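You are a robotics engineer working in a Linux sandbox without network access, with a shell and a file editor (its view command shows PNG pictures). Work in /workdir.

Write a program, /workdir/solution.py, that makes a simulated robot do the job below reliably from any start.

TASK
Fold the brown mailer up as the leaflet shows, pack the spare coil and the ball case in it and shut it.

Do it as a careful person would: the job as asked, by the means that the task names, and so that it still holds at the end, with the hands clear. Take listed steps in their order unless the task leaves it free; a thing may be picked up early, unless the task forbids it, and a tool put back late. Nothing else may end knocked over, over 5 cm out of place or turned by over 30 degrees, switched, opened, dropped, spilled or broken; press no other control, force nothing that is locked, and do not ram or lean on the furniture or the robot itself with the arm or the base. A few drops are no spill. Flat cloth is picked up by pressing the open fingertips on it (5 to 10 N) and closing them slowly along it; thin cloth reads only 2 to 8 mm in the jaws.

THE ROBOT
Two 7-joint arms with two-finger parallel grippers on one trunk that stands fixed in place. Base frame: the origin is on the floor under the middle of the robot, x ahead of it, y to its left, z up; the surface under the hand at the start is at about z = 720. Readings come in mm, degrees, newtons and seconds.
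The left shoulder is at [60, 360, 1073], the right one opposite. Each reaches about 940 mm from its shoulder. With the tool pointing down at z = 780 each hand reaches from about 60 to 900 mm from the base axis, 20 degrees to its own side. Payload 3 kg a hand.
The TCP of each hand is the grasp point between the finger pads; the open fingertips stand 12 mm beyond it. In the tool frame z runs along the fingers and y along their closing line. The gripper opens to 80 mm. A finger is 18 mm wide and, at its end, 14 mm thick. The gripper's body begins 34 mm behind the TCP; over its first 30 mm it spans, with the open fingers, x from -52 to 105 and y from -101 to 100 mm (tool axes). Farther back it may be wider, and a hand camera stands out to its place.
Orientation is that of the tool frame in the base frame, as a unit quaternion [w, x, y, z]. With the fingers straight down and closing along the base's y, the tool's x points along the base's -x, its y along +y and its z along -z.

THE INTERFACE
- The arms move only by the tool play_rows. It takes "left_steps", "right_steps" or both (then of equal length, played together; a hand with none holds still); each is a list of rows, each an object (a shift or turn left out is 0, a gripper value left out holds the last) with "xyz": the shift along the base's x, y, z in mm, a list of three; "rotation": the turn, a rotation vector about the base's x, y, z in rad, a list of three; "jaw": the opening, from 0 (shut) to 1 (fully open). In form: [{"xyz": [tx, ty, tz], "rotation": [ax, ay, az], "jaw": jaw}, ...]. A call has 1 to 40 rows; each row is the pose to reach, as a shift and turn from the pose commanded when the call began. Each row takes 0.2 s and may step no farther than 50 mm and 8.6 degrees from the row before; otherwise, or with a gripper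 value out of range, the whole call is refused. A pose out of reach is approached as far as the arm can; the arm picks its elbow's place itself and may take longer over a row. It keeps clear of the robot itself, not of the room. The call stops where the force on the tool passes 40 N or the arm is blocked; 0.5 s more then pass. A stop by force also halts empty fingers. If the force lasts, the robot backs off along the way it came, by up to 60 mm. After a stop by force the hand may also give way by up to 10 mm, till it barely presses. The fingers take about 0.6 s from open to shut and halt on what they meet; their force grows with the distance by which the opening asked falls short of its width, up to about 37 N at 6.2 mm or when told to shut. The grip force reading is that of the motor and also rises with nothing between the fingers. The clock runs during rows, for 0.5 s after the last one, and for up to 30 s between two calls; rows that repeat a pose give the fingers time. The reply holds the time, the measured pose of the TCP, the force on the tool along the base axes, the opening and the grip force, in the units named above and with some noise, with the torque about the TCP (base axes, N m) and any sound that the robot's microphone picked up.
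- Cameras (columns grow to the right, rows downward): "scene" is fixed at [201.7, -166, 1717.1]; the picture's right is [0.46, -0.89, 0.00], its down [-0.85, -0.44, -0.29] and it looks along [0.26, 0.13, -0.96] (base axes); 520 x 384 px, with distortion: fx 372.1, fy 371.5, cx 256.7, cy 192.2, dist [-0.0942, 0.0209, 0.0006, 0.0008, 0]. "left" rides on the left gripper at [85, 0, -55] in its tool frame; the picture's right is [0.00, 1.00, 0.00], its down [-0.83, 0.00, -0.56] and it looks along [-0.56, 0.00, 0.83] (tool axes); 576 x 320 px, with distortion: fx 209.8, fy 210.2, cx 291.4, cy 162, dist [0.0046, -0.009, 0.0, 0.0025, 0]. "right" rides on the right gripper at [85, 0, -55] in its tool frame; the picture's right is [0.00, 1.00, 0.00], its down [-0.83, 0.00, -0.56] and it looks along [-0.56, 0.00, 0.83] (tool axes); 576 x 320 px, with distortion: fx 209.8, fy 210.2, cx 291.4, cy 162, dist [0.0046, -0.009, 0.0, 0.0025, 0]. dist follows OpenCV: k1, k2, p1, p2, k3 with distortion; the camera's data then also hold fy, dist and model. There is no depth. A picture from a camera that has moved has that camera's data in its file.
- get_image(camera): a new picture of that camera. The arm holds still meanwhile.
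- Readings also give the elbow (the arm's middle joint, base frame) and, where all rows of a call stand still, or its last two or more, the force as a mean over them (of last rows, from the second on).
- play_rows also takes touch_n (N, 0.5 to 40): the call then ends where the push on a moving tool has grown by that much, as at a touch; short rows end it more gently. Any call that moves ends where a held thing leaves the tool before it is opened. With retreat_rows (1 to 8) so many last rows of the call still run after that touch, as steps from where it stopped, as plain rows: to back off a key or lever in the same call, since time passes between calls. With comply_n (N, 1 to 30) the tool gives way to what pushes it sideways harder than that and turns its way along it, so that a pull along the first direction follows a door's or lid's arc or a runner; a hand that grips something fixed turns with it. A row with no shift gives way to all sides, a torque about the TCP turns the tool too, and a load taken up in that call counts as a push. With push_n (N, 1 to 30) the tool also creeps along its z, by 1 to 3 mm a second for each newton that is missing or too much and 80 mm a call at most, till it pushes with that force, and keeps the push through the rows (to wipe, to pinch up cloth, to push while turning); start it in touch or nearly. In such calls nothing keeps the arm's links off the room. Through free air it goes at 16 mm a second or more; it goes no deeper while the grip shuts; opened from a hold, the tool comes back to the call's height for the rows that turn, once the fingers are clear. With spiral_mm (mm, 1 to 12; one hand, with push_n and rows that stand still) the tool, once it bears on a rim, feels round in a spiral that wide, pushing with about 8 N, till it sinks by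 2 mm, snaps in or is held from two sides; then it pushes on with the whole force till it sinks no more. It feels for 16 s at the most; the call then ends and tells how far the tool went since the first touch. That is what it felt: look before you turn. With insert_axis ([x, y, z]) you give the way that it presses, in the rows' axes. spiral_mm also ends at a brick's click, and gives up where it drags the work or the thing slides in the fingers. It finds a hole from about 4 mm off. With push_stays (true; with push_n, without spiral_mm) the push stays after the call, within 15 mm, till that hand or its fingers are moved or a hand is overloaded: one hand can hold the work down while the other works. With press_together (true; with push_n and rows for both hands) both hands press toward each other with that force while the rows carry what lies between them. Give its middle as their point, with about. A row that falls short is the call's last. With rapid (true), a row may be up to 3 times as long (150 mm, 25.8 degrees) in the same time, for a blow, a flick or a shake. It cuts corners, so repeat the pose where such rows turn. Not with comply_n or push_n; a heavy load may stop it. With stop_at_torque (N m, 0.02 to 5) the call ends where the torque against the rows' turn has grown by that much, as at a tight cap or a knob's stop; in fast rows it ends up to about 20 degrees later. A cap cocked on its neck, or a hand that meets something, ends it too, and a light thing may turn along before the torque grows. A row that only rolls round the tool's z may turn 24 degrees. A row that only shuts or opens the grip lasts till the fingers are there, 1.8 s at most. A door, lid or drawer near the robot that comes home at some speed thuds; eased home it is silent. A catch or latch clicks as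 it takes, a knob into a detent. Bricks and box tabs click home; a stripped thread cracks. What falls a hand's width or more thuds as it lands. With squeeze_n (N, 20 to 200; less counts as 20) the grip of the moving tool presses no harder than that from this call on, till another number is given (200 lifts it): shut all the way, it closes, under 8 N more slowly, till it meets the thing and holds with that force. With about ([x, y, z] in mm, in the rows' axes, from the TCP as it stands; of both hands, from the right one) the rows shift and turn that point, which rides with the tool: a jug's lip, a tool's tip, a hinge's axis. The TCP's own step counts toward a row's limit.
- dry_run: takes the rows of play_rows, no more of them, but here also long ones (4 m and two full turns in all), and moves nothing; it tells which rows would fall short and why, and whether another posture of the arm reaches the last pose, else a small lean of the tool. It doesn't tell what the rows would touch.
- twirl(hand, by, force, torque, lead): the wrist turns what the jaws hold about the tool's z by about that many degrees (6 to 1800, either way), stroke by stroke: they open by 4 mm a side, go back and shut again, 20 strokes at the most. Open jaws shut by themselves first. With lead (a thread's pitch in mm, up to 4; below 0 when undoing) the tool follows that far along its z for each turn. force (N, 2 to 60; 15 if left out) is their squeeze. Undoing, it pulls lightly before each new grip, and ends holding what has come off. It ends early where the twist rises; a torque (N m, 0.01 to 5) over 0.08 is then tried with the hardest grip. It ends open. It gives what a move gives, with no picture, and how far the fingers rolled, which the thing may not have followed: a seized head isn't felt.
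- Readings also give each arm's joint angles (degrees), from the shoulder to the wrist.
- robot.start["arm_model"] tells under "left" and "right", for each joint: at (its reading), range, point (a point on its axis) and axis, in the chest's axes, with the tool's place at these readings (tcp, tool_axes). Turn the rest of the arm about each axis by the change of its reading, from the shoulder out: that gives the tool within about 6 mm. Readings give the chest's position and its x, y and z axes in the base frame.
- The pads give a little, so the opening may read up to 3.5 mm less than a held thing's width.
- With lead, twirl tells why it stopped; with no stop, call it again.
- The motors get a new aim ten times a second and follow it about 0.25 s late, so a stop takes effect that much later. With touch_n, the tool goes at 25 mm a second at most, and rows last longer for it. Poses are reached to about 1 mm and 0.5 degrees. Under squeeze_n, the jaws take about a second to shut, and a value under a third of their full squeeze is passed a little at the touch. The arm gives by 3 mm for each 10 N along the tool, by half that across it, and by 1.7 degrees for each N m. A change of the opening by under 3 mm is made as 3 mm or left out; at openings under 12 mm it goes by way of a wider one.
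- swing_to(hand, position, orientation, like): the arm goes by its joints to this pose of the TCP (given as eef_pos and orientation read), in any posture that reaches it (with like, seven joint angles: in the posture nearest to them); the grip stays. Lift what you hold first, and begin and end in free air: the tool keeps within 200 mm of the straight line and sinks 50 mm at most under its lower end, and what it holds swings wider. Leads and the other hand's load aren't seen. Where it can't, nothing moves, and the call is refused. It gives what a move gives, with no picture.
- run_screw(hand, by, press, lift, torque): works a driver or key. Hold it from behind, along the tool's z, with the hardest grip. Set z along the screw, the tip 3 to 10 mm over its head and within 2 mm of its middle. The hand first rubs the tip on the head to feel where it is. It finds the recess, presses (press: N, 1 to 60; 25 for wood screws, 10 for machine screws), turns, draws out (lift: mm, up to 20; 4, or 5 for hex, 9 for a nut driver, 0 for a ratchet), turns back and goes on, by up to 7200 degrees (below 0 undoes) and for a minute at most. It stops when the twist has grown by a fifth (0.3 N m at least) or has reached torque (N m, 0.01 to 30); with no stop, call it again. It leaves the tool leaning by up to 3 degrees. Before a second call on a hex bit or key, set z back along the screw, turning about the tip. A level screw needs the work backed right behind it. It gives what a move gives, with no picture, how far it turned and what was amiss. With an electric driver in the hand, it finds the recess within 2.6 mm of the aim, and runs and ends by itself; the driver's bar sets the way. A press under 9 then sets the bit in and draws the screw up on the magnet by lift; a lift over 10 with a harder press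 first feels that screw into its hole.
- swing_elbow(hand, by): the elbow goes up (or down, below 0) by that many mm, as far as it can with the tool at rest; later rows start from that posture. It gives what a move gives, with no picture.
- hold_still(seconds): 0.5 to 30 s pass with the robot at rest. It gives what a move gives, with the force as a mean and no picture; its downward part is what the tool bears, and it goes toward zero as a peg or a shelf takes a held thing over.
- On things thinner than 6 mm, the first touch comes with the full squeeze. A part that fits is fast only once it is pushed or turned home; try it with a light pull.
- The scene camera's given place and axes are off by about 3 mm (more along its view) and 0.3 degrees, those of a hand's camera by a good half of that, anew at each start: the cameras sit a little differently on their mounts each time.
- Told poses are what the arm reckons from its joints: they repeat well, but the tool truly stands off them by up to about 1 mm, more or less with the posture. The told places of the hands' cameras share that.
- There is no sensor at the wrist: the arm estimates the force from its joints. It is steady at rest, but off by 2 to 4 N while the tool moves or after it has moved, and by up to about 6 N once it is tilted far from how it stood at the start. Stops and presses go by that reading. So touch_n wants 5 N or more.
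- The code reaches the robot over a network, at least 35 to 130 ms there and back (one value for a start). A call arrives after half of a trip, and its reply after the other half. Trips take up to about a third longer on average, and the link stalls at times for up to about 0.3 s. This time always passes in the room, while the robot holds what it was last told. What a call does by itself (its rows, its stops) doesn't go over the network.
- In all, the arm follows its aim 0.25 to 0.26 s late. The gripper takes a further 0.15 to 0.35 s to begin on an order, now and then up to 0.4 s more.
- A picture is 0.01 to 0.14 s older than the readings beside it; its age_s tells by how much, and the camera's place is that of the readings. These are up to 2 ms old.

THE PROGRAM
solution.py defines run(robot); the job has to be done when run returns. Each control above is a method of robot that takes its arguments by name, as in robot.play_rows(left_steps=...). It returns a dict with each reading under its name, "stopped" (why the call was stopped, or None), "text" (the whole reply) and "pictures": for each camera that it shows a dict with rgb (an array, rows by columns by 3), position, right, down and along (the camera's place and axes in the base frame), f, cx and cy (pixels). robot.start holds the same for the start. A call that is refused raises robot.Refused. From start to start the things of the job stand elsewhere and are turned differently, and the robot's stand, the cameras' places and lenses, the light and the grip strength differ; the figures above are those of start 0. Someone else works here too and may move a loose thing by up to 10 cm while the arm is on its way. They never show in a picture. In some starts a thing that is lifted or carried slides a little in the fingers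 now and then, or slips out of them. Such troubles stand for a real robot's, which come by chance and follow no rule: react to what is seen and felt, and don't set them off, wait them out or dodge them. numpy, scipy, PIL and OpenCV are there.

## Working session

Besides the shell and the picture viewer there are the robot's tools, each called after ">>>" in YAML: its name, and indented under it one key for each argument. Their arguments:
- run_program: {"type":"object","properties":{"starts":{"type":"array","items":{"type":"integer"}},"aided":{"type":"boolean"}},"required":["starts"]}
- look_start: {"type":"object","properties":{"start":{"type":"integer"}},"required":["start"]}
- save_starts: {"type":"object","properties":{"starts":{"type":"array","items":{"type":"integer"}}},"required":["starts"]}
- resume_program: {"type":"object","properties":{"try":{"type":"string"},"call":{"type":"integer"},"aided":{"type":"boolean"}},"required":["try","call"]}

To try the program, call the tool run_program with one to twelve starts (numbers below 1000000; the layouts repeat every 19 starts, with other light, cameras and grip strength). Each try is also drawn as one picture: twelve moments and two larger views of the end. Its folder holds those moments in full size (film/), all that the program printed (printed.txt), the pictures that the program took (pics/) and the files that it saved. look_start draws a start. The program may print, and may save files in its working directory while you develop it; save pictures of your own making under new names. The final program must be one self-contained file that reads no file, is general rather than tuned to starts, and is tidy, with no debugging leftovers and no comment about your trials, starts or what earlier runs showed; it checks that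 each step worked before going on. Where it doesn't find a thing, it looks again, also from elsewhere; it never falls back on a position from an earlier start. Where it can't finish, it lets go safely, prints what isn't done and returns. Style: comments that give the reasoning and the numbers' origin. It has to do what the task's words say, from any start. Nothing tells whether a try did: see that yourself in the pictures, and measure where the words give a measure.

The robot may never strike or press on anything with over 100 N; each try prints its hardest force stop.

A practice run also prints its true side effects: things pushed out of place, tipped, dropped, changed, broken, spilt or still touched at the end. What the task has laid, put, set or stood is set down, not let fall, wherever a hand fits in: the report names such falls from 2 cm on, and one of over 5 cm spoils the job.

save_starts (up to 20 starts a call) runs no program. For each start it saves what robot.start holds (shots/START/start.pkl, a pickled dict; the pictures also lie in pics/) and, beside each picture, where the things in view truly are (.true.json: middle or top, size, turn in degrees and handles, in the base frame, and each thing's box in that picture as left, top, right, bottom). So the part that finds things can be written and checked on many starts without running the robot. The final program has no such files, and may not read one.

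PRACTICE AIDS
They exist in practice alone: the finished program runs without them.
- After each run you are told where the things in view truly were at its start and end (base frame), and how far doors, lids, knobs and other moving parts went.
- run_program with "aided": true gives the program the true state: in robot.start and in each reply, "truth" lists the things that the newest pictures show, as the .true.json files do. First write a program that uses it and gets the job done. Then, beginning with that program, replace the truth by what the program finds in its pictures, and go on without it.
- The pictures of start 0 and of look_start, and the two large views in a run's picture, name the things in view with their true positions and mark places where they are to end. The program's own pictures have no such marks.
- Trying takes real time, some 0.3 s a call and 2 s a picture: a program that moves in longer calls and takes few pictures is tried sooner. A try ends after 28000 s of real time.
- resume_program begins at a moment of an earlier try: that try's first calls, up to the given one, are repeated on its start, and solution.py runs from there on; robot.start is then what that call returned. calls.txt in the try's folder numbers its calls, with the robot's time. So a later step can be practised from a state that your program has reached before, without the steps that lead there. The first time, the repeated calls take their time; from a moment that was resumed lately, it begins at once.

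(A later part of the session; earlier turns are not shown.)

```bash
cd /workdir; cat dev/src/20_vision.py; cat dev/src/30_survey.py; cat dev/src/60_shut.py; ls dev dev/src; cat build.py
```

```text
def list_panels():
    """name: (parent, a point of its crease, direction from the crease outward, outline), all in the flat blank."""
    def band(x, near, far):
        return [(-x, near), (x, near), (x, far), (-x, far)]

    lid, tuck = HALF_BASE_Y + WALL, HALF_BASE_Y + WALL + LID
    top, inner = HALF_BASE_X + WALL, HALF_BASE_X + WALL + WALL_TOP
    panels = {
        "base": (None, (0, 0), (0, 1), band(HALF_BASE_X, -HALF_BASE_Y, HALF_BASE_Y)),
        "front wall": ("base", (0, -HALF_BASE_Y), (0, -1), band(EAR_HINGE, -HALF_BASE_Y, -lid)),
        "back wall": ("base", (0, HALF_BASE_Y), (0, 1), band(EAR_HINGE, HALF_BASE_Y, lid)),
        "lid": ("back wall", (0, lid), (0, 1), band(WING_HINGE, lid, tuck)),
        "tuck flap": ("lid", (0, tuck), (0, 1), [(s * x, tuck + y) for s in (-1, 1) for x, y in TUCK_OUTLINE]),
    }
    for hand, side in SIDE.items():
        for name, parent, x, y, outline in (
                ("front ear", "front wall", EAR_HINGE, -HALF_BASE_Y, vec(1, -1) * EAR_OUTLINE),
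                ("back ear", "back wall", EAR_HINGE, HALF_BASE_Y, EAR_OUTLINE),
                ("wing", "lid", WING_HINGE, lid, WING_OUTLINE),
                ("outer wall", "base", HALF_BASE_X, 0, np.fliplr(band(HALF_BASE_Y, 0, WALL))),
                ("wall top", hand + " outer wall", top, 0, np.fliplr(band(HALF_BASE_Y, 0, WALL_TOP))),
                ("inner wall", hand + " wall top", inner, 0, np.fliplr(band(HALF_INNER_WALL, 0, INNER_WALL + TAB)))):
            panels[hand + " " + name] = (parent, (side * x, y), (side, 0), vec(side, 1) * (vec(x, y) + outline))
    return panels


PANELS = list_panels()
CREASES = list(PANELS)[1:]


def prism(outline, low, high):
    return np.array([(x, y, z) for z in (low, high) for x, y in outline])


def frame_of(state):
    return Frame((state["x"], state["y"]), state["yaw"])


def set_on_table(solids, state):
    frame = frame_of(state)
    return [np.column_stack([frame.point(solid[:, :2]), TABLE + solid[:, 2]]) for solid in solids]


def mailer_shape(state):
    """The corners of every panel, for a state that gives x, y, yaw and the angle of each crease."""
    motions, solids = {None: np.eye(4)}, []
    for name, (parent, (x, y), (dx, dy), outline) in PANELS.items():
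        fold, pivot = np.eye(4), vec(x, y, CARD / 2)
        fold[:3, :3] = cv2.Rodrigues(np.radians(state.get(name, 0)) * vec(dy, -dx, 0))[0]
        fold[:3, 3] = pivot - fold[:3, :3] @ pivot
        motion = motions[name] = motions[parent] @ fold
        solids.append(prism(outline, 0, CARD) @ motion[:3, :3].T + motion[:3, 3])
    return set_on_table(solids, state)


def coil_shape(state):
    return set_on_table([prism([25 * heading(a) for a in range(0, 360, 20)], 0, ITEM_HEIGHT)], state)


def case_shape(state):
    return set_on_table([prism([(-28, -20), (28, -20), (28, 20), (-28, 20)], 0, ITEM_HEIGHT)], state)


def finger_shape(pose, opening):
    """The two fingers of a hand, a little too large. They slant outward toward the gripper's body."""
    corners = np.array([(x, opening / 2 + y, z) for x in (-11, 11) for y, z in ((-2, 14), (17, 14), (-2, -10), (32, -28), (15, -36))])
    return [pose.position() + pose.rotation().apply(corners * (1, side, 1)) for side in (-1, 1)]


class View:
    """One picture, with maps that say how much each pixel looks like the table, card, coil or case."""

    def __init__(self, picture, fingers, hand, table_edge=None):
        self.camera, self.hand = picture, hand
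        rgb = cv2.GaussianBlur(picture["rgb"].astype(np.float32), (0, 0), 0.7) + 1
        hue = np.log(rgb[..., [0, 2]] / rgb[..., [1]])
        # Colours are taken as log ratios to green, less those of the green table in the same picture,
        # which cancels shadows and the camera's cast.
        green = (hue[..., 0] < -0.12) & (hue[..., 1] < -0.03) & (rgb[..., 1] > 40)
        if green.sum() < 500:
            green = np.ones_like(green)
        red, blue = np.moveaxis(hue - np.median(hue[green], 0), -1, 0)
        light = rgb[..., 1] / np.median(rgb[..., 1][green])
        # On that scale card is (0.36, -0.135), grey is (0.21, 0.13) and the case's orange has a red above 0.7.
        self.maps = {
            "table": np.clip(2 - np.hypot(red, blue) / 0.07, 0, 1),
            "card": np.clip(5.26 * red - 0.8 * blue - 1, -1, 1) * (red < 0.7),
            "coil": np.clip((0.8 - light) / 0.15, 0, 1) * np.clip(blue / 0.04, 0, 1) * (red < 0.4),
            "case": np.clip(np.maximum((red - 0.5) / 0.2, (light - 1.1) / 0.15 * (blue > 0)), 0, 1),
            "thing": np.clip(np.hypot(red, blue) / 0.13 - 1, -1, 1),
        }
        for values in self.maps.values():
            values[self.mask(fingers)] = 0
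        if table_edge:
            # The floor is as brown as the card, so whatever shows beyond the table's front edge counts for nothing.
            floor = np.stack(np.meshgrid(table_edge - vec(0, 60, 400), np.arange(-1000, 1001, 50), TABLE), -1).reshape(-1, 3)
            self.maps["card"][self.mask([floor[self.depth(floor) > 50]])] = 0

    def depth(self, points):
        return (points - self.camera["position"]) @ self.camera["along"]

    def pixels(self, points):
        camera = self.camera
        depth = np.maximum(self.depth(points), 1)
        x, y = ((points - camera["position"]) @ camera[axis] / depth for axis in ("right", "down"))
        k1, k2, p1, p2, k3 = camera["dist"]
        r2 = np.minimum(x * x + y * y, 3)  # the lens model does not hold farther out
        gain = 1 + r2 * (k1 + r2 * (k2 + r2 * k3))
        bent = np.clip(x, -2, 2), np.clip(y, -2, 2)
        u = x * gain + 2 * p1 * bent[0] * bent[1] + p2 * (r2 + 2 * bent[0] ** 2)
        v = y * gain + 2 * p2 * bent[0] * bent[1] + p1 * (r2 + 2 * bent[1] ** 2)
        # cx and cy count from the picture's corner, which lies half a pixel before the first pixel's middle.
        return np.clip(np.stack([camera["f"] * u + camera["cx"], camera["fy"] * v + camera["cy"]], -1) - 0.5, -9000, 9000)

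    def sample(self, name, pixels):
        if not pixels.size:
            return pixels[..., 0]
        return cv2.remap(self.maps[name], pixels.astype(np.float32), None, cv2.INTER_LINEAR)

    def mask(self, solids):
        mask = np.zeros(self.maps["card"].shape, np.uint8)
        for solid in solids:
            if len(solid):
                cv2.fillConvexPoly(mask, cv2.convexHull(np.int32(self.pixels(solid) * 16)), 1, shift=4)
        return mask > 0

    def rim(self, solids):
        """Points 4 pixels apart round the solids' joint outline, as blends of their corners, with outward normals."""
        corners = self.pixels(np.vstack(solids))
        ends = np.cumsum([0] + [len(solid) for solid in solids])
        hulls = [a + cv2.convexHull(np.float32(corners[a:b]), returnPoints=False)[:, 0] for a, b in zip(ends, ends[1:])]
        first, second = np.concatenate(hulls), np.concatenate([np.roll(hull, -1) for hull in hulls])
        sides = corners[second] - corners[first]
        lengths = np.linalg.norm(sides, axis=1) + 1e-9
        normals = turned(sides / lengths[:, None], -90)
        counts = np.int32(np.minimum(lengths / 4, 60).round())
        side = np.repeat(np.arange(len(sides)), counts)
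        part = (np.arange(len(side)) - (np.cumsum(counts) - counts)[side] + 0.5) / counts[side]
        blend = np.eye(len(corners))[first[side]] * (1 - part[:, None]) + np.eye(len(corners))[second[side]] * part[:, None]
        # A point is on the joint outline if the pixels just outside it lie in none of the hulls.
        free, starts = np.ones(len(side), bool), np.cumsum([0] + [len(hull) for hull in hulls])[:-1]
        for gap in (0.5, 3):
            outside = (blend @ corners + gap * normals[side]) @ normals.T - (corners[first] * normals).sum(1)
            free &= (np.maximum.reduceat(outside, starts, 1) > 0).all(1)
        return blend[free], normals[side][free]

    def edge_offsets(self, name, spots, normals, reach):
        """How many pixels out along each normal the thing gives way to the table; nan where that is not seen."""
        offsets = np.arange(-reach - 3, reach + 3.1, 0.5)
        line = self.sample(name, spots[:, None] + offsets[:, None] * normals[:, None])
        window = np.lib.stride_tricks.sliding_window_view(line, 13, 1)
        crossing = (window[..., 6] > 0) & (window[..., 7] <= 0)
        crossing &= (window[..., :4].mean(-1) > 0.6) & (window[..., -3:].mean(-1) < -0.6)
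        exact = offsets[6:-6] + 0.5 * window[..., 6] / np.maximum(window[..., 6] - window[..., 7], 1e-6)
        nearest = np.where(crossing, np.abs(exact), np.inf).argmin(1)
        return np.where(crossing.any(1), exact[np.arange(len(spots)), nearest], np.nan)


def search(views, state, guesses, stride):
    """Of the guessed creases and of nearby places, those with which the mailer's outline covers the most card."""
    def cover(trial):
        solids = mailer_shape(trial)
        return sum(view.maps["card"][view.mask(solids)].sum() for view in views)

    for size in (2 * stride, stride):
        state = max(({**state, **guess} for guess in guesses), key=cover, default=state)
        for key, step in (("x", 5), ("y", 5), ("yaw", 2)):
            state = max(({**state, key: state[key] + k * step * size} for k in (0, -1, 1, -2, 2)), key=cover)
    return max(({**state, **guess} for guess in guesses), key=cover, default=state)


def refine(views, name, shape, state, spread):
    """Least-squares fit of the outline to the edges in the pictures. spread: how far each value may be expected to be off.

    Returns the new state and the part of the outline that was found where the state puts it.
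    """
    def corners(view, state):
        return view.pixels(np.vstack(shape(state))) + [state.get((view.hand, axis), 0) for axis in "uv"]

    keys, start = list(spread), state
    pull = np.diag(1 / vec(*spread.values()) ** 2)
    for reach in (12, 8, 5, 4, 4):
        slopes, errors, in_sight = [], [], 0
        for view in views:
            blend, normals = view.rim(shape(state))
            spots = blend @ corners(view, state)
            nudged = [blend @ corners(view, {**state, key: state[key] + 1}) for key in keys]
            slopes.append(((nudged - spots) * normals).sum(-1).T)
            errors.append(view.edge_offsets(name, spots, normals, reach))
            in_sight += (np.abs(view.sample(name, spots[:, None] + vec(-4, 4)[:, None] * normals[:, None])).min(1) > 0.6).sum()
        slopes, errors = np.vstack(slopes), np.concatenate(errors)
        found = np.isfinite(errors)
        slopes, errors = slopes[found], errors[found]
        back = vec(*(start[key] - state[key] for key in keys))
        change = np.zeros(len(pull))
        for _ in range(4):
            weighted = slopes.T / (1 + ((errors - slopes @ change) / (reach / 4)) ** 2)
            change = np.linalg.solve(weighted @ slopes + pull, weighted @ errors + pull @ back)
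        state = {**state, **{key: state[key] + step for key, step in zip(keys, change)}}
    return state, (np.abs(errors - slopes @ change) < 1.5).sum() / max(in_sight, 20)


class Plan:
    """The table as seen from above, put together from several pictures."""
    CELL = 5
    X, Y = np.mgrid[100:1200:CELL, -700:700:CELL]

    def __init__(self, views):
        points = np.dstack([self.X, self.Y, np.full(self.X.shape, TABLE)])
        spots = [view.pixels(points) for view in views]
        self.maps = {name: np.max([view.sample(name, at) for view, at in zip(views, spots)], 0).clip(0, 1)
                     for name in views[0].maps}
        self.ground = self.maps["table"]

    def drawn(self, solids):
        mask = np.zeros(self.X.shape, np.uint8)
        for solid in solids:
            cells = (solid[:, 1::-1] - (self.Y[0, 0], self.X[0, 0])) / self.CELL
            cv2.fillConvexPoly(mask, cv2.convexHull(np.int32(cells * 16)), 1, shift=4)
        return mask

    def at(self, values, xy):
        return values.flat[np.argmin(np.hypot(self.X - xy[0], self.Y - xy[1]))]

    def distance(self, mask):
        return cv2.distanceTransform(np.uint8(mask == 0), cv2.DIST_L2, 5) * self.CELL

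    def add_ground(self, solids):
        """Let the blank count as ground, since things may lie against it or on it."""
        self.ground = np.maximum(self.ground, self.maps["card"] * self.drawn(solids))

    def front_edge(self):
        return self.X[np.argmax((self.maps["table"] > 0.5).sum(1) * self.CELL > 100), 0]

    def obstacles(self, edge):
        """Where something broader than the coil or the case hides the ground: the leaflet, the spool, the wall."""
        hidden = (self.maps["thing"] > 0.5) & (self.ground < 0.5) & (self.X > edge)
        return cv2.morphologyEx(np.uint8(hidden), cv2.MORPH_OPEN, np.ones((17, 17))) > 0

    def find(self, name, shape, turns, edge):
        """Where the shape shows its colour and has ground all round. Returns the state and a score up to 1."""
        # What hangs over the table's edge cannot be told from the floor, so it gets a middling score.
        colour, ground = (np.where(self.X < edge, np.float32(0.6), values)
                          for values in (self.maps[name] * (1 - self.ground), self.ground))
        row, column = np.array(self.X.shape) // 2
        best = (-np.inf,)
        for yaw in turns:
            inside = self.drawn(shape({"x": self.X[row, 0], "y": self.Y[0, column], "yaw": yaw}))
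            ring = cv2.dilate(inside, np.ones((11, 11))) - cv2.dilate(inside, np.ones((5, 5)))
            left, top, width, height = cv2.boundingRect(ring)
            score = np.prod([
                cv2.filter2D(values, -1, np.float32(part[top:top + height, left:left + width] / part.sum()),
                             anchor=(int(column - left), int(row - top)), borderType=cv2.BORDER_CONSTANT)
                for values, part in ((colour, cv2.erode(inside, np.ones((3, 3)))), (ground, ring))], 0)
            best = max(best, (score.max(), self.X.flat[score.argmax()], self.Y.flat[score.argmax()], yaw))
        return dict(zip(("x", "y", "yaw"), map(float, best[1:]))), best[0]

    def take_for_packing(self, name):
        """A grip that is too wide or too slanting for the box serves to put the thing where it can be taken anew."""
        for _ in range(2):
            hand = self.take(name)
            now, narrow = self.arms.at(hand), self.arms.width(hand) < min(ITEMS[name].widths.values()) + 5
            if narrow and abs(now.lean @ heading(now.camera) - PACK_LEAN) < 4:
                return hand
            self.set_aside(name, hand)
        raise Trouble("the %s could not be taken the right way" % name)

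    def pack(self, name):
        hand = self.take_for_packing(name)
        side, now = SIDE[hand], self.arms.at(hand, self.box)
        place = Pose((ITEMS[name].x, -2), 22.5, -90, (0, -PACK_LEAN)).on_tip()
        low = now.but(z=now.z + 24)
        beside = place.but(xy=(side * 260, -15), z=low.z)
        self.go(hand, low, low.but(xy=(side * max(side * low.xy[0], 260), low.xy[1])), low.but(xy=beside.xy), beside, step=25)
        self.go(hand, beside.but(xy=(side * 160, -15)), beside.but(xy=(side * 145, -15), z=98), place.but(z=98), step=25)
        try:
            self.go(hand, place, step=8, knocks=0)
        except Trouble:
            if self.arms.width(hand) > 20:
                self.go(hand, place.but(z=98), step=10)
                self.set_aside(name, hand)
            raise
        self.note("low")
        self.arms.grip(hand, self.arms.width(hand) + 7)
        self.go(hand, place.but(z=100))

    def is_packed(self, name):
        """Look into the box from above, and say whether the thing's colour shows on its floor."""
        self.arms.travel({"left": Pose((0, -25), 190, -90, jaw=80)}, self.box, 190)
        view = View(*self.snapshot("left"), self.edge)
        floor = view.mask(set_on_table([prism(((-78, -48), (78, -48), (78, 48), (-78, 48)), 0, ITEM_HEIGHT)], self.mailer))
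        share = view.maps[name][floor].sum() / view.mask(ITEMS[name].shape(self.mailer)).sum()
        self.seen_packed(name, share)
        self.retire("left")
        return share > 0.4

    def wing(self, side, angle=157, z=128):
        hand = SIDE_HAND[side]

        def behind(degrees, gap=0.0, s=44):
            x, y = turned((s, CARD / 2 + gap + 10), -degrees)
            front = np.interp(degrees, (20, 140), (0, 28))
            out = np.interp(degrees, (20, 140), (50, 40))
            return Pose((side * (77 + x), HALF_BASE_Y + y), z, -90, (side * out, -front), jaw=0).on_tip()

        start = behind(0, 12)
        self.go(hand, start.but(xy=(side * 225, -15), z=140), start.but(xy=start.xy + (side * 70, 0)), start)
        self.go(hand, *map(behind, np.linspace(0, 30, 6)), step=3)
        self.note("broken")
        self.go(hand, *map(behind, np.linspace(30, angle, 18)), step=6)
        self.arms.wait(10)
        self.note("over")
        self.go(hand, *map(behind, np.linspace(angle, 70, 6)), step=15)
        self.go(hand, behind(70).but(xy=(side * 200, -15), z=140))
        self.retire(hand)
        self.note("wing")

    @staticmethod
    def on_flap(lid, flap, along, off=0.0):
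        """(y, z) of a point that rides on the tuck flap: so far from its crease and off its outer face."""
        return vec(HALF_BASE_Y, CARD / 2 + WALL) + LID * heading(90 + lid) + turned((along, -off), 90 + lid + flap)

    def bend_flap(self, hand, angle=85, x=0, along=35, lean=-15):
        def pinch(flap, press=4):
            y, z = self.on_flap(0, flap, along)
            rotation = Rotation.from_euler("x", flap, degrees=True) * self.lid_grip(hand, 90, lean=lean).rotation()
            return Pose.of((SIDE[hand] * x, y), z - press, rotation)

        self.take_lid(hand, x, 163 + along, lean)
        self.lid_hand = None
        self.go(hand, *map(pinch, np.linspace(0, angle, 19)), step=4)
        self.arms.wait(9)
        self.note("flap over")
        self.go(hand, *(pinch(a, 0) for a in np.linspace(angle - 5, 0.6 * angle, 7)))
        self.arms.grip(hand, 40)
        self.go(hand, self.arms.at(hand, self.box).backed(50), step=15)
        self.go(hand, Pose((SIDE[hand] * 170, -40), 220, -90 + SIDE[hand] * 45))
        self.retire(hand)
        self.note("flap")

    def astride_lid(self, hand, front, rear, sag=2.0):
        """The pose that puts the inner edges of the two fingertips at these points (y, z)."""
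        y, z = (front + rear) / 2
        lean = np.degrees(np.arctan2(*(rear - front)[::-1]))
        return Pose((0, y), z - sag, 90 - SIDE[hand] * 90, (0, -lean), jaw=min(np.linalg.norm(rear - front), 80)).on_tip()

    def shut(self, hand):
        def on_lid(lid, along):
            return vec(HALF_BASE_Y, CARD / 2 + WALL) + turned((along, -CARD / 2), 90 + lid)

        def folding(flap, opening=66):
            front = self.on_flap(0, flap, 34, CARD / 2)
            return self.astride_lid(hand, front, front + opening * heading(-36))

        def closing(lid, flap=111):
            return self.astride_lid(hand, self.on_flap(lid, flap, 34, CARD / 2), on_lid(lid, 62))

        def pressing(lid, lean, sag=2):
            rear = on_lid(lid, 62)
            return self.astride_lid(hand, rear - closing(0).jaw * heading(lean), rear, sag)

        self.arms.travel({hand: folding(30)}, self.box, height=240)
        self.go(hand, *map(folding, np.linspace(40, 105, 14)), step=4)
        self.note("folded")
        self.go(hand, *(folding(105, opening) for opening in (62, 58, 54, 50)), closing(4, 108), closing(8))
        self.note("gripped")
        self.go(hand, *map(closing, np.linspace(11, 40, 11)), step=5)
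        self.note("40")
        self.go(hand, *map(closing, np.linspace(43, 64, 9)), step=5)
        self.note("entry")
        self.go(hand, pressing(68, 17), pressing(73, 11), pressing(80, 5), step=3, yielding=True)
        self.note("in")
        for a in ((90, 0, 3), (90, 0, 8)):
            self.go(hand, pressing(*a), step=2, yielding=True)
            self.note("press %s" % (a,))
        self.arms.wait(3)
        self.go(hand, pressing(90, 0, 0), pressing(90, 0, -4), step=2, yielding=True)
        self.go(hand, pressing(90, 0, -20), step=2, yielding=True)
        self.retire(hand)
dev:
all.sh
armd.py
chain.py
data.py
e1.py
ed.py
fake.py
hook.py
joints.py
kin.py
lib0.py
model.py
rect.py
resid.py
see.py
smoke.py
src
src_058
t1.py
t2.py
t3.py
top.py
x.py

dev/src:
10_motion.py
20_vision.py
30_survey.py
40_look.py
50_job.py
60_shut.py
70_flow.py
"""build.py [--from RUN CALL] [--cams a,b] stage... : development build;  build.py final : the real one"""
import sys,glob
src=''.join(open(f).read() for f in sorted(glob.glob('dev/src/*.py')))
a=sys.argv[1:]
if a==['final']:
    import re; open('solution.py','w').write(re.sub(r'(?m)^ +self\.(note|seen|seen_item|seen_packed)\(.*\n','',src)); sys.exit()
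call,state,cams=0,None,('scene',)
while a[0].startswith('--'):
    if a[0]=='--from':
        call=int(a[2]); state=open(glob.glob('runs/%s*/state_%d.pkl'%(a[1],call))[0],'rb').read(); a=a[3:]
    else: cams=tuple(filter(None,a[1].split(','))); a=a[2:]
open('solution.py','w').write(src+'\nCALL=%d\nSTATE=%r\nCAMS=%r\nSTAGES=%r\n'%(call,state,cams,a)+open('dev/hook.py').read()+open('dev/x.py').read())
```

```bash
cd /workdir; cat dev/hook.py; cat dev/x.py; awk '$1>=225' runs/072_start36/log.txt | cut -c1-230 | head -120
```

```text
import pickle, os, zlib
LOG = open('log.txt', 'w')
np.set_printoptions(precision=1, suppress=True, linewidth=200)
def log(*a):
    LOG.write(' '.join(str(x) for x in a) + '\n'); LOG.flush()
class Proxy:
    def __init__(s, robot, n):
        s.r, s.n, s.start, s.Refused, s.T, s.rec = robot, n, robot.start, robot.Refused, {}, []
        s.seen(robot.start)
    def seen(s, r):
        t = r.get('truth'); s.new = {}
        if t:
            for x in (t['things'] if isinstance(t, dict) else t): s.new[x['name'].replace('brown mailer ', '')] = x
        s.T.update(s.new)
    def __getattr__(s, k):
        def f(**kw):
            r = getattr(s.r, k)(**kw); s.n += 1; s.seen(r); s.last = r
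            if k == 'play_rows':
                s.rec.append((s.n, kw, {h: r[h + '_joint angles'] for h in SHOULDER}, {h: (r[h + '_eef_pos'], r[h + '_orientation']) for h in SHOULDER}))
                extra = [l for l in r['text'].split('\n') if not l.startswith(('left_', 'right_', 'chest', 'clock', 'left joints', 'right joints', 'truth', 'stops so far'))]
                if extra: log('   !', s.n, [e.split(' (the readings')[0][:200] for e in extra])
            return r
        return f
def ini(k): return ''.join(w[0] for w in k.split())
def note(self, tag='', cams=None):
    p = self.arms.robot; T = {}
    for c in CAMS if cams is None else cams:
        r = p.get_image(camera=c); T.update(p.new)
    m = T.get('brown mailer'); r = self.arms.reading
    s = '%d t=%.0f %s:' % (p.n, r['clock'], tag)
    if m and self.mailer: s += ' box(%.0f %.0f %.0f)%s' % (*self.box.local(m['centre'][:2]), wrap(m['yaw'] - self.box.yaw), ' z%.0f tilt%s' % (m['centre'][2] - 721, m['tilt']) if m['tilt'] or m['centre'][2] > 722.5 else '')
    old = vars(self).setdefault('noted', {}); new = {k: v['now'] for k, v in sorted(T.items()) if 'now' in v and abs(v['now'] - old.get(k, 0)) > 2.5}; old.update(new)
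    s += ' ' + ' '.join('%s=%.0f' % (ini(k), v) for k, v in new.items()) + ' || '
    for h in SHOULDER:
        if not self.mailer or self.arms.aim[h].z > 300: continue
        a, b = self.arms.measured(h, self.box), self.arms.at(h, self.box); F = np.array(r[h + '_wrist_force']); q = r[h + '_joint angles']
        s += '%s(%.0f %.0f %.0f) e(%.0f %.0f %.0f) F(%.0f %.0f %.0f) w%.0f | ' % (h[0], *a.xy, a.z, *(a.position() - b.position()), *turned(F[:2], -self.box.yaw), F[2], r[h + '_gripper_width'])
    log(s.replace('-0 ','0 ').replace('-0)','0)'))
Job.note = note
_snap = Job.snapshot
def snapshot(self, hand):
    r = _snap(self, hand); p = self.arms.robot; self.shots = (getattr(self, 'shots', []) + [(r, dict(p.new))])[-8:]; return r
Job.snapshot = snapshot
def recent(self, n):
    T = {}
    for _, t in self.shots[-n:]: T.update(t)
    return T
def seen(self, views, guesses, st, found):
    p = self.arms.robot; T = recent(self, len(views)); m = T.get('brown mailer'); unsure = {k for g in guesses for k in g}
    pickle.dump(([s for s, _ in self.shots[-len(views):]], self.edge, self.mailer, guesses, T), open('look_%03d.pkl' % p.n, 'wb'))
    s = '%d t=%.0f LOOK %.2f (%.0f %.0f %.0f)' % (p.n, self.arms.reading['clock'], found, st['x'], st['y'], st['yaw'])
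    if m: s += ' err(%.1f %.1f %.1f)' % (*frame_of(st).local(m['centre'][:2]), wrap(m['yaw'] - st['yaw']))
    for k in CREASES:
        t = T.get(k.replace(' wing', ' lid wing'), {}).get('now')
        if k in unsure or (t is not None and abs(t - st.get(k, 0)) > 8): s += ' %s=%.0f/%s' % (ini(k), st.get(k, 0), '?' if t is None else '%.0f' % t)
    log(s)
def seen_packed(self, name, share):
    p = self.arms.robot; m = recent(self, 1).get({'coil': 'spare coil', 'case': 'ball case'}[name])
    pickle.dump((self.shots[-1], self.edge, self.mailer, name), open('packed_%03d.pkl' % p.n, 'wb'))
    log(p.n, 'PACKED %s %.2f' % (name, share), m and np.r_[self.box.local(m['centre'][:2]), m['centre'][2] - 720, m['tilt'] or 0])
Job.seen_packed = seen_packed
Job.seen = seen
def seen_item(self, name, view, st, score, found):
    m = recent(self, 1).get({'coil': 'spare coil', 'case': 'ball case'}[name]); p = self.arms.robot
    pickle.dump((self.shots[-1], self.edge, self.mailer, name), open('item_%03d.pkl' % p.n, 'wb'))
    log(p.n, 'ITEM %s %.2f %.2f (%.0f %.0f %.0f)' % (name, score, found, st['x'], st['y'], st['yaw']), m and 'err(%.1f %.1f %.0f)' % (m['centre'][0] - st['x'], m['centre'][1] - st['y'], wrap(2 * (m['yaw'] - st['yaw'])) / 2))
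Job.seen_item = seen_item
def true_frame(job, cams=('scene',)):
    p = job.arms.robot
    for c in cams: p.get_image(camera=c)
    m = p.T['brown mailer']; job.mailer.update(x=m['centre'][0], y=m['centre'][1], yaw=m['yaw'])
def run(robot):
    p = Proxy(robot, CALL); job = Job(p)
    if STATE:
        st = pickle.loads(zlib.decompress(STATE))
        job.arms.aim = {h: Pose(**v) for h, v in st.pop('aim').items()}; job.arms.jaw = st.pop('jaw'); vars(job).update(st)
        if job.plan is not None: pl = Plan.__new__(Plan); pl.ground = job.plan; job.plan = pl
    try:
        for stage in [x for s in STAGES for x in (range(*[int(v) for v in s.split(':')]) if s[0].isdigit() else [s])]:
            if isinstance(stage, int): job.steps()[stage][1]()
            else: exec(stage, globals(), {'job': job, 'p': p})
            st = {k: v for k, v in vars(job).items() if k not in ('arms', 'shots')}
            st['plan'] = job.plan and (job.plan.ground > .5); st['jaw'] = job.arms.jaw; st['aim'] = {h: vars(v) for h, v in job.arms.aim.items()}
            open('state_%d.pkl' % p.n, 'wb').write(zlib.compress(pickle.dumps(st))); log('== call', p.n, 'after', stage)
    except Trouble as e:
        log('TROUBLE', e); job.note('trouble', ('scene', 'left', 'right'))
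    except Exception:
        import traceback; log(''.join(traceback.format_exc().splitlines(True)[-7:]))
    finally:
        pickle.dump(p.rec, open('rec.pkl', 'wb'))
def brief(job, h, tag=''):
    a, b = job.arms.measured(h, job.box), job.arms.at(h, job.box); r = job.arms.reading; F = np.array(r[h + '_wrist_force'])
    log(job.arms.robot.n, tag, 'cmd', np.r_[b.xy, b.z], 'is', np.r_[a.xy, a.z], 'F', np.r_[turned(F[:2], -job.box.yaw), F[2]], 'w', r[h + '_gripper_width'], 'T', np.array(r[h + '_torque']).round(2).tolist())
def brief(job, h, tag=''):
    a, b = job.arms.measured(h), job.arms.at(h); r = job.arms.reading; F = np.array(r[h + '_wrist_force'])
    log(job.arms.robot.n, 't=%.0f' % r['clock'], tag, 'cmd', np.r_[b.xy, b.z], 'is', np.r_[a.xy, a.z], 'F', F, 'w', r[h + '_gripper_width'], np.array(r[h + '_joint angles']).round(), np.array(r[h + '_elbow']).round())
== call 33 after 0
== call 74 after 1
== call 108 after 2
== call 201 after 3
233 t=442 alone: box(-4 -2 -1) bw=91 tf=-5 || r(48 39 191) e(0 0 2) F(-2 0 4) w2 | 
234 t=442 LOOK 0.87 (457 23 -92) err(-0.6 -0.4 -1.0) bw=94/91
== call 234 after 4
241 t=465 raised: box(9 -7 1) z5 tilt4 bw=84 fw=83 lfe=88 liw=32 low=82 l=17 || l(-75 -17 107) e(0 -2 2) F(-4 -5 7) w2 | r(56 43 193) e(4 2 4) F(8 3 7) w2 | 
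245 t=471 side: box(2 -11 0) lfe=80 liw=40 low=44 l=11 || l(-191 -15 138) e(0 0 0) F(-1 -3 -2) w45 | r(53 42 191) e(1 1 2) F(1 1 4) w2 | 
252 t=487 narrow: box(0 -11 0) lbe=90 lfe=90 liw=121 low=90 lwt=59 || l(-85 -15 38) e(0 0 0) F(5 0 1) w9 | r(51 41 190) e(-1 1 2) F(-3 -1 4) w2 | 
255 t=494 press: box(0 -11 0) liw=117 lwt=63 || l(-85 -14 32) e(0 1 6) F(-1 -1 17) w9 | r(52 41 190) e(0 0 1) F(-3 -2 4) w2 | 
258 t=500 press: box(0 -11 0) liw=109 lwt=71 || l(-85 -14 31) e(0 1 10) F(-2 -4 29) w9 | r(52 41 190) e(0 0 1) F(-3 -1 4) w2 | 
261 t=504 press: box(0 -11 0) liw=100 lwt=80 || l(-85 -14 30) e(0 1 10) F(-2 -4 31) w10 | r(52 41 190) e(0 0 1) F(-2 -1 4) w2 | 
264 t=509 press: box(0 -11 0) fw=86 l=6 tf=-2 || l(-85 -14 30) e(0 1 11) F(-3 -4 32) w10 | r(52 41 191) e(0 0 2) F(-1 -2 6) w2 | 
267 t=514 press: box(0 -11 0) liw=95 lwt=85 || l(-84 -13 30) e(1 2 11) F(0 -4 32) w10 | r(52 41 191) e(0 0 2) F(-1 -1 6) w2 | 
270 t=518 press: box(0 -11 0) bw=86 liw=91 lwt=89 || l(-84 -13 29) e(1 2 11) F(0 -4 31) w10 | r(52 41 191) e(0 0 2) F(0 -2 6) w2 | 
273 t=522 press: box(0 -11 0)  || l(-84 -13 29) e(1 2 11) F(0 -4 31) w10 | r(52 41 191) e(0 0 2) F(0 -2 7) w2 | 
276 t=527 press: box(0 -11 0)  || l(-84 -13 29) e(1 2 11) F(0 -2 30) w10 | r(52 41 191) e(0 0 2) F(-1 -1 6) w2 | 
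279 t=531 press: box(0 -11 0)  || l(-84 -13 29) e(1 2 11) F(0 -1 32) w10 | r(52 41 191) e(0 0 2) F(0 -2 6) w2 | 
282 t=536 press: box(0 -11 0)  || l(-84 -13 29) e(1 2 11) F(0 -2 32) w10 | r(52 41 191) e(0 0 2) F(0 -2 6) w2 | 
285 t=540 press: box(0 -11 0)  || l(-84 -13 29) e(1 2 11) F(0 -2 31) w10 | r(52 41 191) e(0 0 2) F(0 -2 7) w2 | 
288 t=545 press: box(0 -11 0)  || l(-84 -13 29) e(1 2 11) F(0 -1 31) w10 | r(52 41 191) e(0 0 2) F(0 -2 6) w2 | 
296 t=561 rolled: box(0 -12 0)  || r(51 41 191) e(-1 0 2) F(-2 -1 4) w2 | 
297 t=561 LOOK 0.77 (448 23 -92) err(-1.1 -2.6 -0.3) low=72/? lwt=70/90 liw=90/90
302 t=581 narrow: box(0 -3 1)  || l(-84 -15 38) e(1 0 0) F(3 1 0) w10 | r(51 51 191) e(0 1 2) F(0 -1 4) w2 | 
305 t=588 press: box(0 -3 1)  || l(-84 -15 30) e(1 0 3) F(0 1 10) w10 | r(51 51 191) e(0 0 2) F(-1 0 4) w2 | 
308 t=594 press: box(0 -3 0)  || l(-85 -14 29) e(0 1 10) F(-1 -4 29) w10 | r(51 50 191) e(0 0 2) F(-1 0 4) w2 | 
311 t=599 press: box(0 -3 0)  || l(-85 -14 29) e(0 1 11) F(-2 -4 31) w10 | r(51 50 191) e(0 0 2) F(-1 -1 4) w2 | 
314 t=603 press: box(0 -2 0)  || l(-85 -14 29) e(0 1 11) F(-2 -4 31) w10 | r(51 50 191) e(0 0 2) F(-1 0 4) w2 | 
317 t=608 press: box(0 -2 0)  || l(-85 -14 29) e(0 1 11) F(-1 -4 31) w10 | r(51 50 191) e(0 0 2) F(-1 0 4) w2 | 
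320 t=612 press: box(0 -2 0)  || l(-84 -14 29) e(1 1 11) F(-1 -4 31) w10 | r(52 50 191) e(0 0 2) F(0 -1 4) w2 | 
323 t=616 press: box(0 -2 0)  || l(-84 -14 29) e(1 1 11) F(-1 -3 30) w10 | r(52 50 191) e(0 0 2) F(0 0 4) w2 | 
326 t=621 press: box(0 -2 0)  || l(-84 -13 29) e(1 2 11) F(-1 -3 31) w10 | r(52 50 191) e(0 0 2) F(0 0 4) w2 | 
329 t=625 press: box(0 -2 0)  || l(-84 -13 29) e(1 2 11) F(-1 -3 30) w10 | r(52 50 191) e(0 0 2) F(0 0 4) w2 | 
332 t=630 press: box(0 -2 0)  || l(-84 -13 29) e(1 2 11) F(-1 -2 31) w10 | r(52 50 191) e(0 0 2) F(0 -1 4) w2 | 
335 t=634 press: box(0 -2 0)  || l(-84 -13 29) e(1 2 11) F(-1 -2 30) w10 | r(52 50 191) e(0 0 2) F(0 0 4) w2 | 
338 t=639 press: box(0 -2 0)  || l(-84 -13 29) e(1 2 11) F(-1 -3 31) w10 | r(52 50 191) e(0 0 2) F(0 0 4) w2 | 
346 t=654 rolled: box(-1 -3 0) l=4 || r(51 51 191) e(0 0 2) F(-3 1 6) w2 | 
347 t=654 LOOK 0.74 (448 22 -92) err(-1.8 -2.8 -0.3) low=73/? lwt=70/89 liw=90/90
352 t=674 narrow: box(-1 -2 0)  || l(-85 -15 38) e(0 0 0) F(2 0 0) w10 | r(51 51 191) e(0 0 2) F(0 0 6) w2 | 
355 t=681 press: box(-1 -2 0)  || l(-85 -15 30) e(0 0 3) F(-3 -1 8) w10 | r(51 50 191) e(0 0 2) F(0 0 6) w2 | 
358 t=687 press: box(-1 -2 0)  || l(-85 -14 29) e(0 1 10) F(-6 -4 27) w10 | r(51 50 190) e(1 0 2) F(0 0 5) w2 | 
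361 t=692 press: box(-1 -2 0)  || l(-85 -14 29) e(0 1 11) F(-6 -4 30) w10 | r(51 50 190) e(1 0 2) F(1 0 5) w2 | 
364 t=696 press: box(0 -2 0)  || l(-84 -14 29) e(1 1 11) F(-6 -4 30) w10 | r(51 50 190) e(1 0 2) F(1 0 6) w2 | 
367 t=701 press: box(0 -2 0)  || l(-84 -14 29) e(1 1 11) F(-5 -5 29) w10 | r(52 50 190) e(1 0 2) F(1 0 5) w2 | 
370 t=705 press: box(0 -1 0)  || l(-84 -14 29) e(1 1 11) F(-4 -4 29) w10 | r(52 50 190) e(1 0 2) F(1 0 5) w2 | 
373 t=710 press: box(0 -1 0)  || l(-84 -14 29) e(1 1 11) F(-5 -4 29) w10 | r(52 50 190) e(1 0 2) F(1 0 6) w2 | 
376 t=714 press: box(0 -1 0)  || l(-84 -13 29) e(1 2 11) F(-4 -4 29) w10 | r(51 50 191) e(1 0 2) F(1 0 6) w2 | 
379 t=718 press: box(0 -1 0)  || l(-84 -13 29) e(1 2 11) F(-4 -4 29) w10 | r(51 50 191) e(1 0 2) F(1 0 5) w2 | 
382 t=723 press: box(0 -1 0)  || l(-84 -13 29) e(1 2 11) F(-4 -3 29) w10 | r(51 50 191) e(1 0 2) F(1 0 5) w2 | 
385 t=727 press: box(0 -1 0)  || l(-84 -13 29) e(1 2 11) F(-4 -3 29) w10 | r(51 50 191) e(1 0 2) F(1 0 6) w2 | 
388 t=732 press: box(0 -1 0)  || l(-84 -13 29) e(1 2 11) F(-4 -3 29) w10 | r(51 50 191) e(1 0 2) F(1 0 5) w2 | 
396 t=747 rolled: box(-1 -2 0)  || r(51 51 191) e(0 0 2) F(0 0 6) w2 | 
397 t=747 LOOK 0.78 (448 22 -91) err(-1.3 -2.3 -0.5) low=73/? lwt=70/89 liw=90/90
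TROUBLE it did not work in 3 tries
400 t=747 trouble: box(-1 -2 -1)  || r(50 50 191) e(0 0 2) F(0 0 6) w2 | 
```

```bash
cd /workdir; ls runs/072_start36 | head -50; grep -n -i click runs/072_start36/*.txt | head; sed -n 250,275p runs/072_start36/calls.txt | cut -c1-200; awk '$1>=235' runs/072_start19/log.txt | cut -c1-200 | head -60
```

```text
calls.txt
film
film.png
item_008.pkl
log.txt
look_021.pkl
look_033.pkl
look_053.pkl
look_074.pkl
look_108.pkl
look_135.pkl
look_163.pkl
look_182.pkl
look_201.pkl
look_221.pkl
look_234.pkl
look_297.pkl
look_347.pkl
look_397.pkl
pics
printed.txt
rec.pkl
solution.py
state_108.pkl
state_201.pkl
state_234.pkl
state_33.pkl
state_74.pkl
250 485.7 s play_rows
251 486.8 s hold_still
252 486.9 s get_image
253 490.5 s play_rows
254 494.1 s hold_still
255 494.1 s get_image
256 496.1 s play_rows
257 499.7 s hold_still
258 499.8 s get_image
259 500.8 s play_rows
260 504.4 s hold_still
261 504.4 s get_image
262 505.4 s play_rows
263 509.0 s hold_still
264 509.1 s get_image
265 509.9 s play_rows
266 513.5 s hold_still
267 513.5 s get_image
268 514.3 s play_rows
269 517.9 s hold_still
270 518.0 s get_image
271 518.8 s play_rows
272 522.4 s hold_still
273 522.4 s get_image
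274 523.2 s play_rows
275 526.8 s hold_still
== call 33 after 0
== call 75 after 1
== call 107 after 2
== call 201 after 3
== call 234 after 4
241 t=460 raised: box(2 -9 -1) z3 tilt3 bw=85 fw=84 lfe=89 liw=24 llw=-4 low=88 l=14 || l(-75 -16 104) e(-1 -1 -1) F(-4 -4 0) w3 | r(52 40 192) e(3 3 3) F(0 2 4) w3 | 
245 t=466 side: box(0 -8 -1) lfe=80 liw=38 low=49 l=10 || l(-191 -14 137) e(0 1 0) F(-1 0 0) w44 | r(51 39 192) e(1 1 3) F(0 -1 5) w3 | 
252 t=483 narrow: box(-2 -8 -1) lfe=90 liw=123 low=90 lwt=53 || l(-86 -15 39) e(-1 0 1) F(-3 -3 0) w11 | r(49 38 193) e(0 0 4) F(-3 -2 6) w3 | 
255 t=490 press: box(-2 -8 -1) liw=118 lwt=61 || l(-86 -13 33) e(-1 2 5) F(-6 -2 14) w10 | r(49 38 192) e(0 0 4) F(-2 -2 5) w3 | 
258 t=496 press: box(-2 -8 -1) bw=88 fw=88 liw=100 lwt=80 l=7 || l(-86 -13 31) e(-1 2 9) F(-8 -5 25) w10 | r(49 37 193) e(0 0 4) F(-1 -2 6) w3 | 
266 t=512 rolled: box(-1 -9 -1)  || r(49 38 193) e(0 0 4) F(0 -3 7) w3 | 
267 t=512 LOOK 0.99 (472 12 -90) err(-4.3 -4.1 -2.5) tf=5/-4 low=73/? lwt=70/80 liw=90/99
272 t=531 narrow: box(-1 -1 0)  || l(-86 -15 38) e(-1 0 0) F(-5 0 2) w10 | r(49 42 192) e(2 1 3) F(4 -2 7) w3 | 
275 t=538 press: box(-1 0 0)  || l(-86 -14 33) e(-1 1 6) F(-8 -2 17) w10 | r(49 42 192) e(2 0 3) F(3 -2 6) w3 | 
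278 t=544 press: box(-1 0 0)  || l(-86 -13 31) e(-1 2 9) F(-9 -4 24) w10 | r(49 42 192) e(2 0 3) F(3 -2 7) w3 | 
281 t=548 press: box(0 0 0)  || l(-86 -13 31) e(-1 2 11) F(-10 -2 28) w10 | r(49 42 192) e(2 0 3) F(3 -2 7) w3 | 
284 t=553 press: box(0 0 0)  || l(-85 -13 31) e(0 2 11) F(-9 -4 29) w10 | r(49 42 192) e(2 0 3) F(3 -1 7) w3 | 
287 t=557 press: box(0 0 0)  || l(-85 -13 31) e(0 2 11) F(-9 -4 29) w10 | r(49 42 192) e(2 0 3) F(3 -2 7) w3 | 
290 t=562 press: box(0 0 0)  || l(-85 -13 31) e(0 2 11) F(-8 -3 28) w10 | r(49 42 192) e(2 0 3) F(3 -2 7) w3 | 
293 t=566 press: box(0 0 0)  || l(-85 -13 31) e(0 2 11) F(-8 -3 28) w10 | r(49 42 192) e(2 0 3) F(3 -1 7) w3 | 
296 t=570 press: box(0 0 0)  || l(-85 -13 31) e(0 2 11) F(-8 -2 28) w10 | r(49 42 192) e(2 0 3) F(3 -2 7) w3 | 
299 t=575 press: box(0 1 0)  || l(-85 -13 31) e(0 2 11) F(-8 -2 28) w10 | r(49 42 192) e(2 0 3) F(3 -2 7) w3 | 
302 t=579 press: box(0 1 0)  || l(-85 -12 31) e(0 3 11) F(-8 -2 28) w10 | r(49 42 192) e(2 1 3) F(3 -1 7) w3 | 
305 t=584 press: box(0 1 0)  || l(-85 -12 31) e(0 3 11) F(-8 -2 28) w10 | r(49 42 192) e(2 0 3) F(3 -1 7) w3 | 
308 t=588 press: box(0 1 0)  || l(-85 -12 31) e(0 3 11) F(-8 -2 27) w10 | r(49 42 192) e(2 0 3) F(4 -2 7) w3 | 
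316 t=604 rolled: box(-4 -2 -2)  || r(47 42 192) e(0 0 3) F(-1 0 8) w3 | 
317 t=604 LOOK 0.93 (473 11 -89) err(-4.6 -2.4 -3.4) tf=5/-4 low=83/? lwt=85/80 liw=95/99 rw=13/0
== call 317 after 5
325 t=613 LOOK 0.95 (464 11 -91) err(-5.2 2.8 -0.7) lfe=80/90
330 t=620 lid taken: box(-5 2 0) z1 tilt1 l=3 tf=-1 || l(-48 53 193) e(0 1 5) F(-1 1 11) w3 | 
331 t=620 LOOK 0.86 (464 10 -91) err(-6.1 2.1 -0.2) lfe=80/90
338 t=643 raised: box(-3 0 0) z2 tilt1 rbe=89 rfe=89 riw=25 row=87 || l(-48 54 194) e(0 1 5) F(-1 1 11) w3 | r(75 -15 104) e(1 0 -1) F(2 1 -3) w3 | 
342 t=650 side: box(-3 0 0) z2 tilt1 rfe=84 riw=37 row=47 || l(-48 54 194) e(0 1 5) F(1 0 11) w3 | r(190 -15 138) e(-1 0 1) F(-4 -1 -1) w45 | 
347 t=662 narrow: box(-1 1 1) z1 tilt1 rfe=90 riw=124 row=90 rwt=53 || l(-47 54 193) e(2 1 5) F(3 1 13) w3 | r(83 -15 38) e(-2 0 0) F(-8 1 1) w10 | 
350 t=670 press: box(-2 1 1) riw=117 rwt=63 || l(-45 53 193) e(3 0 5) F(6 1 12) w3 | r(84 -15 32) e(-1 0 6) F(-3 -3 16) w9 | 
353 t=675 press: box(-2 1 1) riw=96 rwt=85 || l(-46 53 193) e(3 0 5) F(5 1 12) w3 | r(83 -14 30) e(-2 1 9) F(-2 -3 23) w10 | 
361 t=694 rolled: box(-4 0 0) z2 tilt2  || l(-48 54 193) e(1 1 4) F(2 1 11) w3 | 
362 t=694 LOOK 1.05 (465 10 -92) err(-4.2 -0.8 1.4) row=59/? rwt=54/85 riw=75/?
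367 t=713 narrow: box(-4 -1 1) z3 tilt2  || l(-49 52 193) e(1 1 4) F(3 1 12) w3 | r(82 -15 39) e(-3 0 1) F(-8 0 2) w10 | 
370 t=720 press: box(-3 -1 1)  || l(-49 51 193) e(2 0 4) F(4 2 12) w3 | r(82 -14 35) e(-3 1 7) F(-4 -5 18) w10 | 
373 t=726 press: box(-3 0 2)  || l(-49 51 193) e(1 0 4) F(3 1 12) w3 | r(82 -14 30) e(-3 1 6) F(-4 -1 16) w10 | 
376 t=731 press: box(-3 0 2) riw=93 rwt=87 || l(-49 51 193) e(1 0 4) F(3 1 11) w3 | r(82 -14 30) e(-3 1 11) F(-3 -2 28) w10 | 
379 t=736 press: box(-3 0 2)  || l(-49 51 192) e(1 0 4) F(3 2 10) w3 | r(82 -14 30) e(-3 1 11) F(-2 -2 28) w10 | 
382 t=740 press: box(-3 0 2)  || l(-49 51 192) e(1 0 4) F(3 1 11) w3 | r(82 -13 30) e(-3 2 11) F(-3 -2 27) w10 | 
385 t=744 press: box(-3 0 2)  || l(-49 51 192) e(1 0 4) F(3 2 10) w3 | r(82 -13 30) e(-3 2 11) F(-3 -2 27) w10 | 
388 t=749 press: box(-3 0 2)  || l(-49 51 192) e(1 0 4) F(2 1 11) w3 | r(82 -13 30) e(-3 2 11) F(-3 -2 27) w10 | 
391 t=753 press: box(-3 0 2)  || l(-49 51 192) e(1 0 4) F(2 1 11) w3 | r(82 -13 30) e(-3 2 11) F(-3 -1 27) w10 | 
394 t=758 press: box(-3 0 2) riw=90 || l(-49 51 192) e(1 0 4) F(2 1 11) w3 | r(82 -13 30) e(-3 2 11) F(-3 -1 26) w10 | 
397 t=762 press: box(-3 0 2) rwt=90 || l(-49 51 192) e(1 0 4) F(2 2 10) w3 | r(82 -13 30) e(-3 2 11) F(-3 0 27) w10 | 
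400 t=766 press: box(-4 0 2)  || l(-49 51 192) e(1 0 4) F(2 1 10) w3 | r(82 -13 30) e(-3 2 11) F(-3 -1 27) w10 | 
403 t=771 press: box(-4 0 2)  || l(-49 51 192) e(1 0 4) F(2 1 11) w3 | r(82 -13 30) e(-3 2 11) F(-3 -1 26) w10 | 
411 t=786 rolled: box(-4 -1 1) z2 tilt2  || l(-49 52 192) e(1 1 4) F(1 1 9) w3 | 
412 t=786 LOOK 0.95 (465 9 -93) err(-4.4 -1.7 2.4) l=13/3 row=58/? rwt=54/89 riw=75/?
417 t=806 narrow: box(-3 -2 2) z2 tilt2  || l(-50 50 192) e(2 1 3) F(4 0 9) w3 | r(82 -15 38) e(-3 0 0) F(-6 2 1) w10 | 
420 t=813 press: box(-3 -1 2)  || l(-49 50 192) e(2 1 3) F(4 0 9) w3 | r(82 -14 32) e(-3 1 4) F(-3 0 10) w10 | 
423 t=819 press: box(-3 -1 2)  || l(-49 50 192) e(2 0 3) F(4 0 8) w3 | r(83 -14 30) e(-2 1 9) F(0 -4 24) w10 | 
426 t=824 press: box(-3 -1 2)  || l(-50 50 192) e(2 0 3) F(4 0 7) w3 | r(83 -14 30) e(-2 1 11) F(-1 -4 29) w10 | 
429 t=829 press: box(-3 -1 2)  || l(-50 50 192) e(2 0 3) F(3 0 8) w3 | r(82 -14 30) e(-3 1 11) F(-1 -4 28) w10 | 
432 t=833 press: box(-3 -1 2)  || l(-50 50 192) e(1 0 3) F(3 0 8) w3 | r(82 -13 30) e(-3 2 11) F(-1 -4 28) w10 | 
435 t=837 press: box(-3 -1 2)  || l(-50 50 192) e(1 1 3) F(3 0 8) w3 | r(82 -13 30) e(-3 2 11) F(-1 -3 28) w10 | 
```

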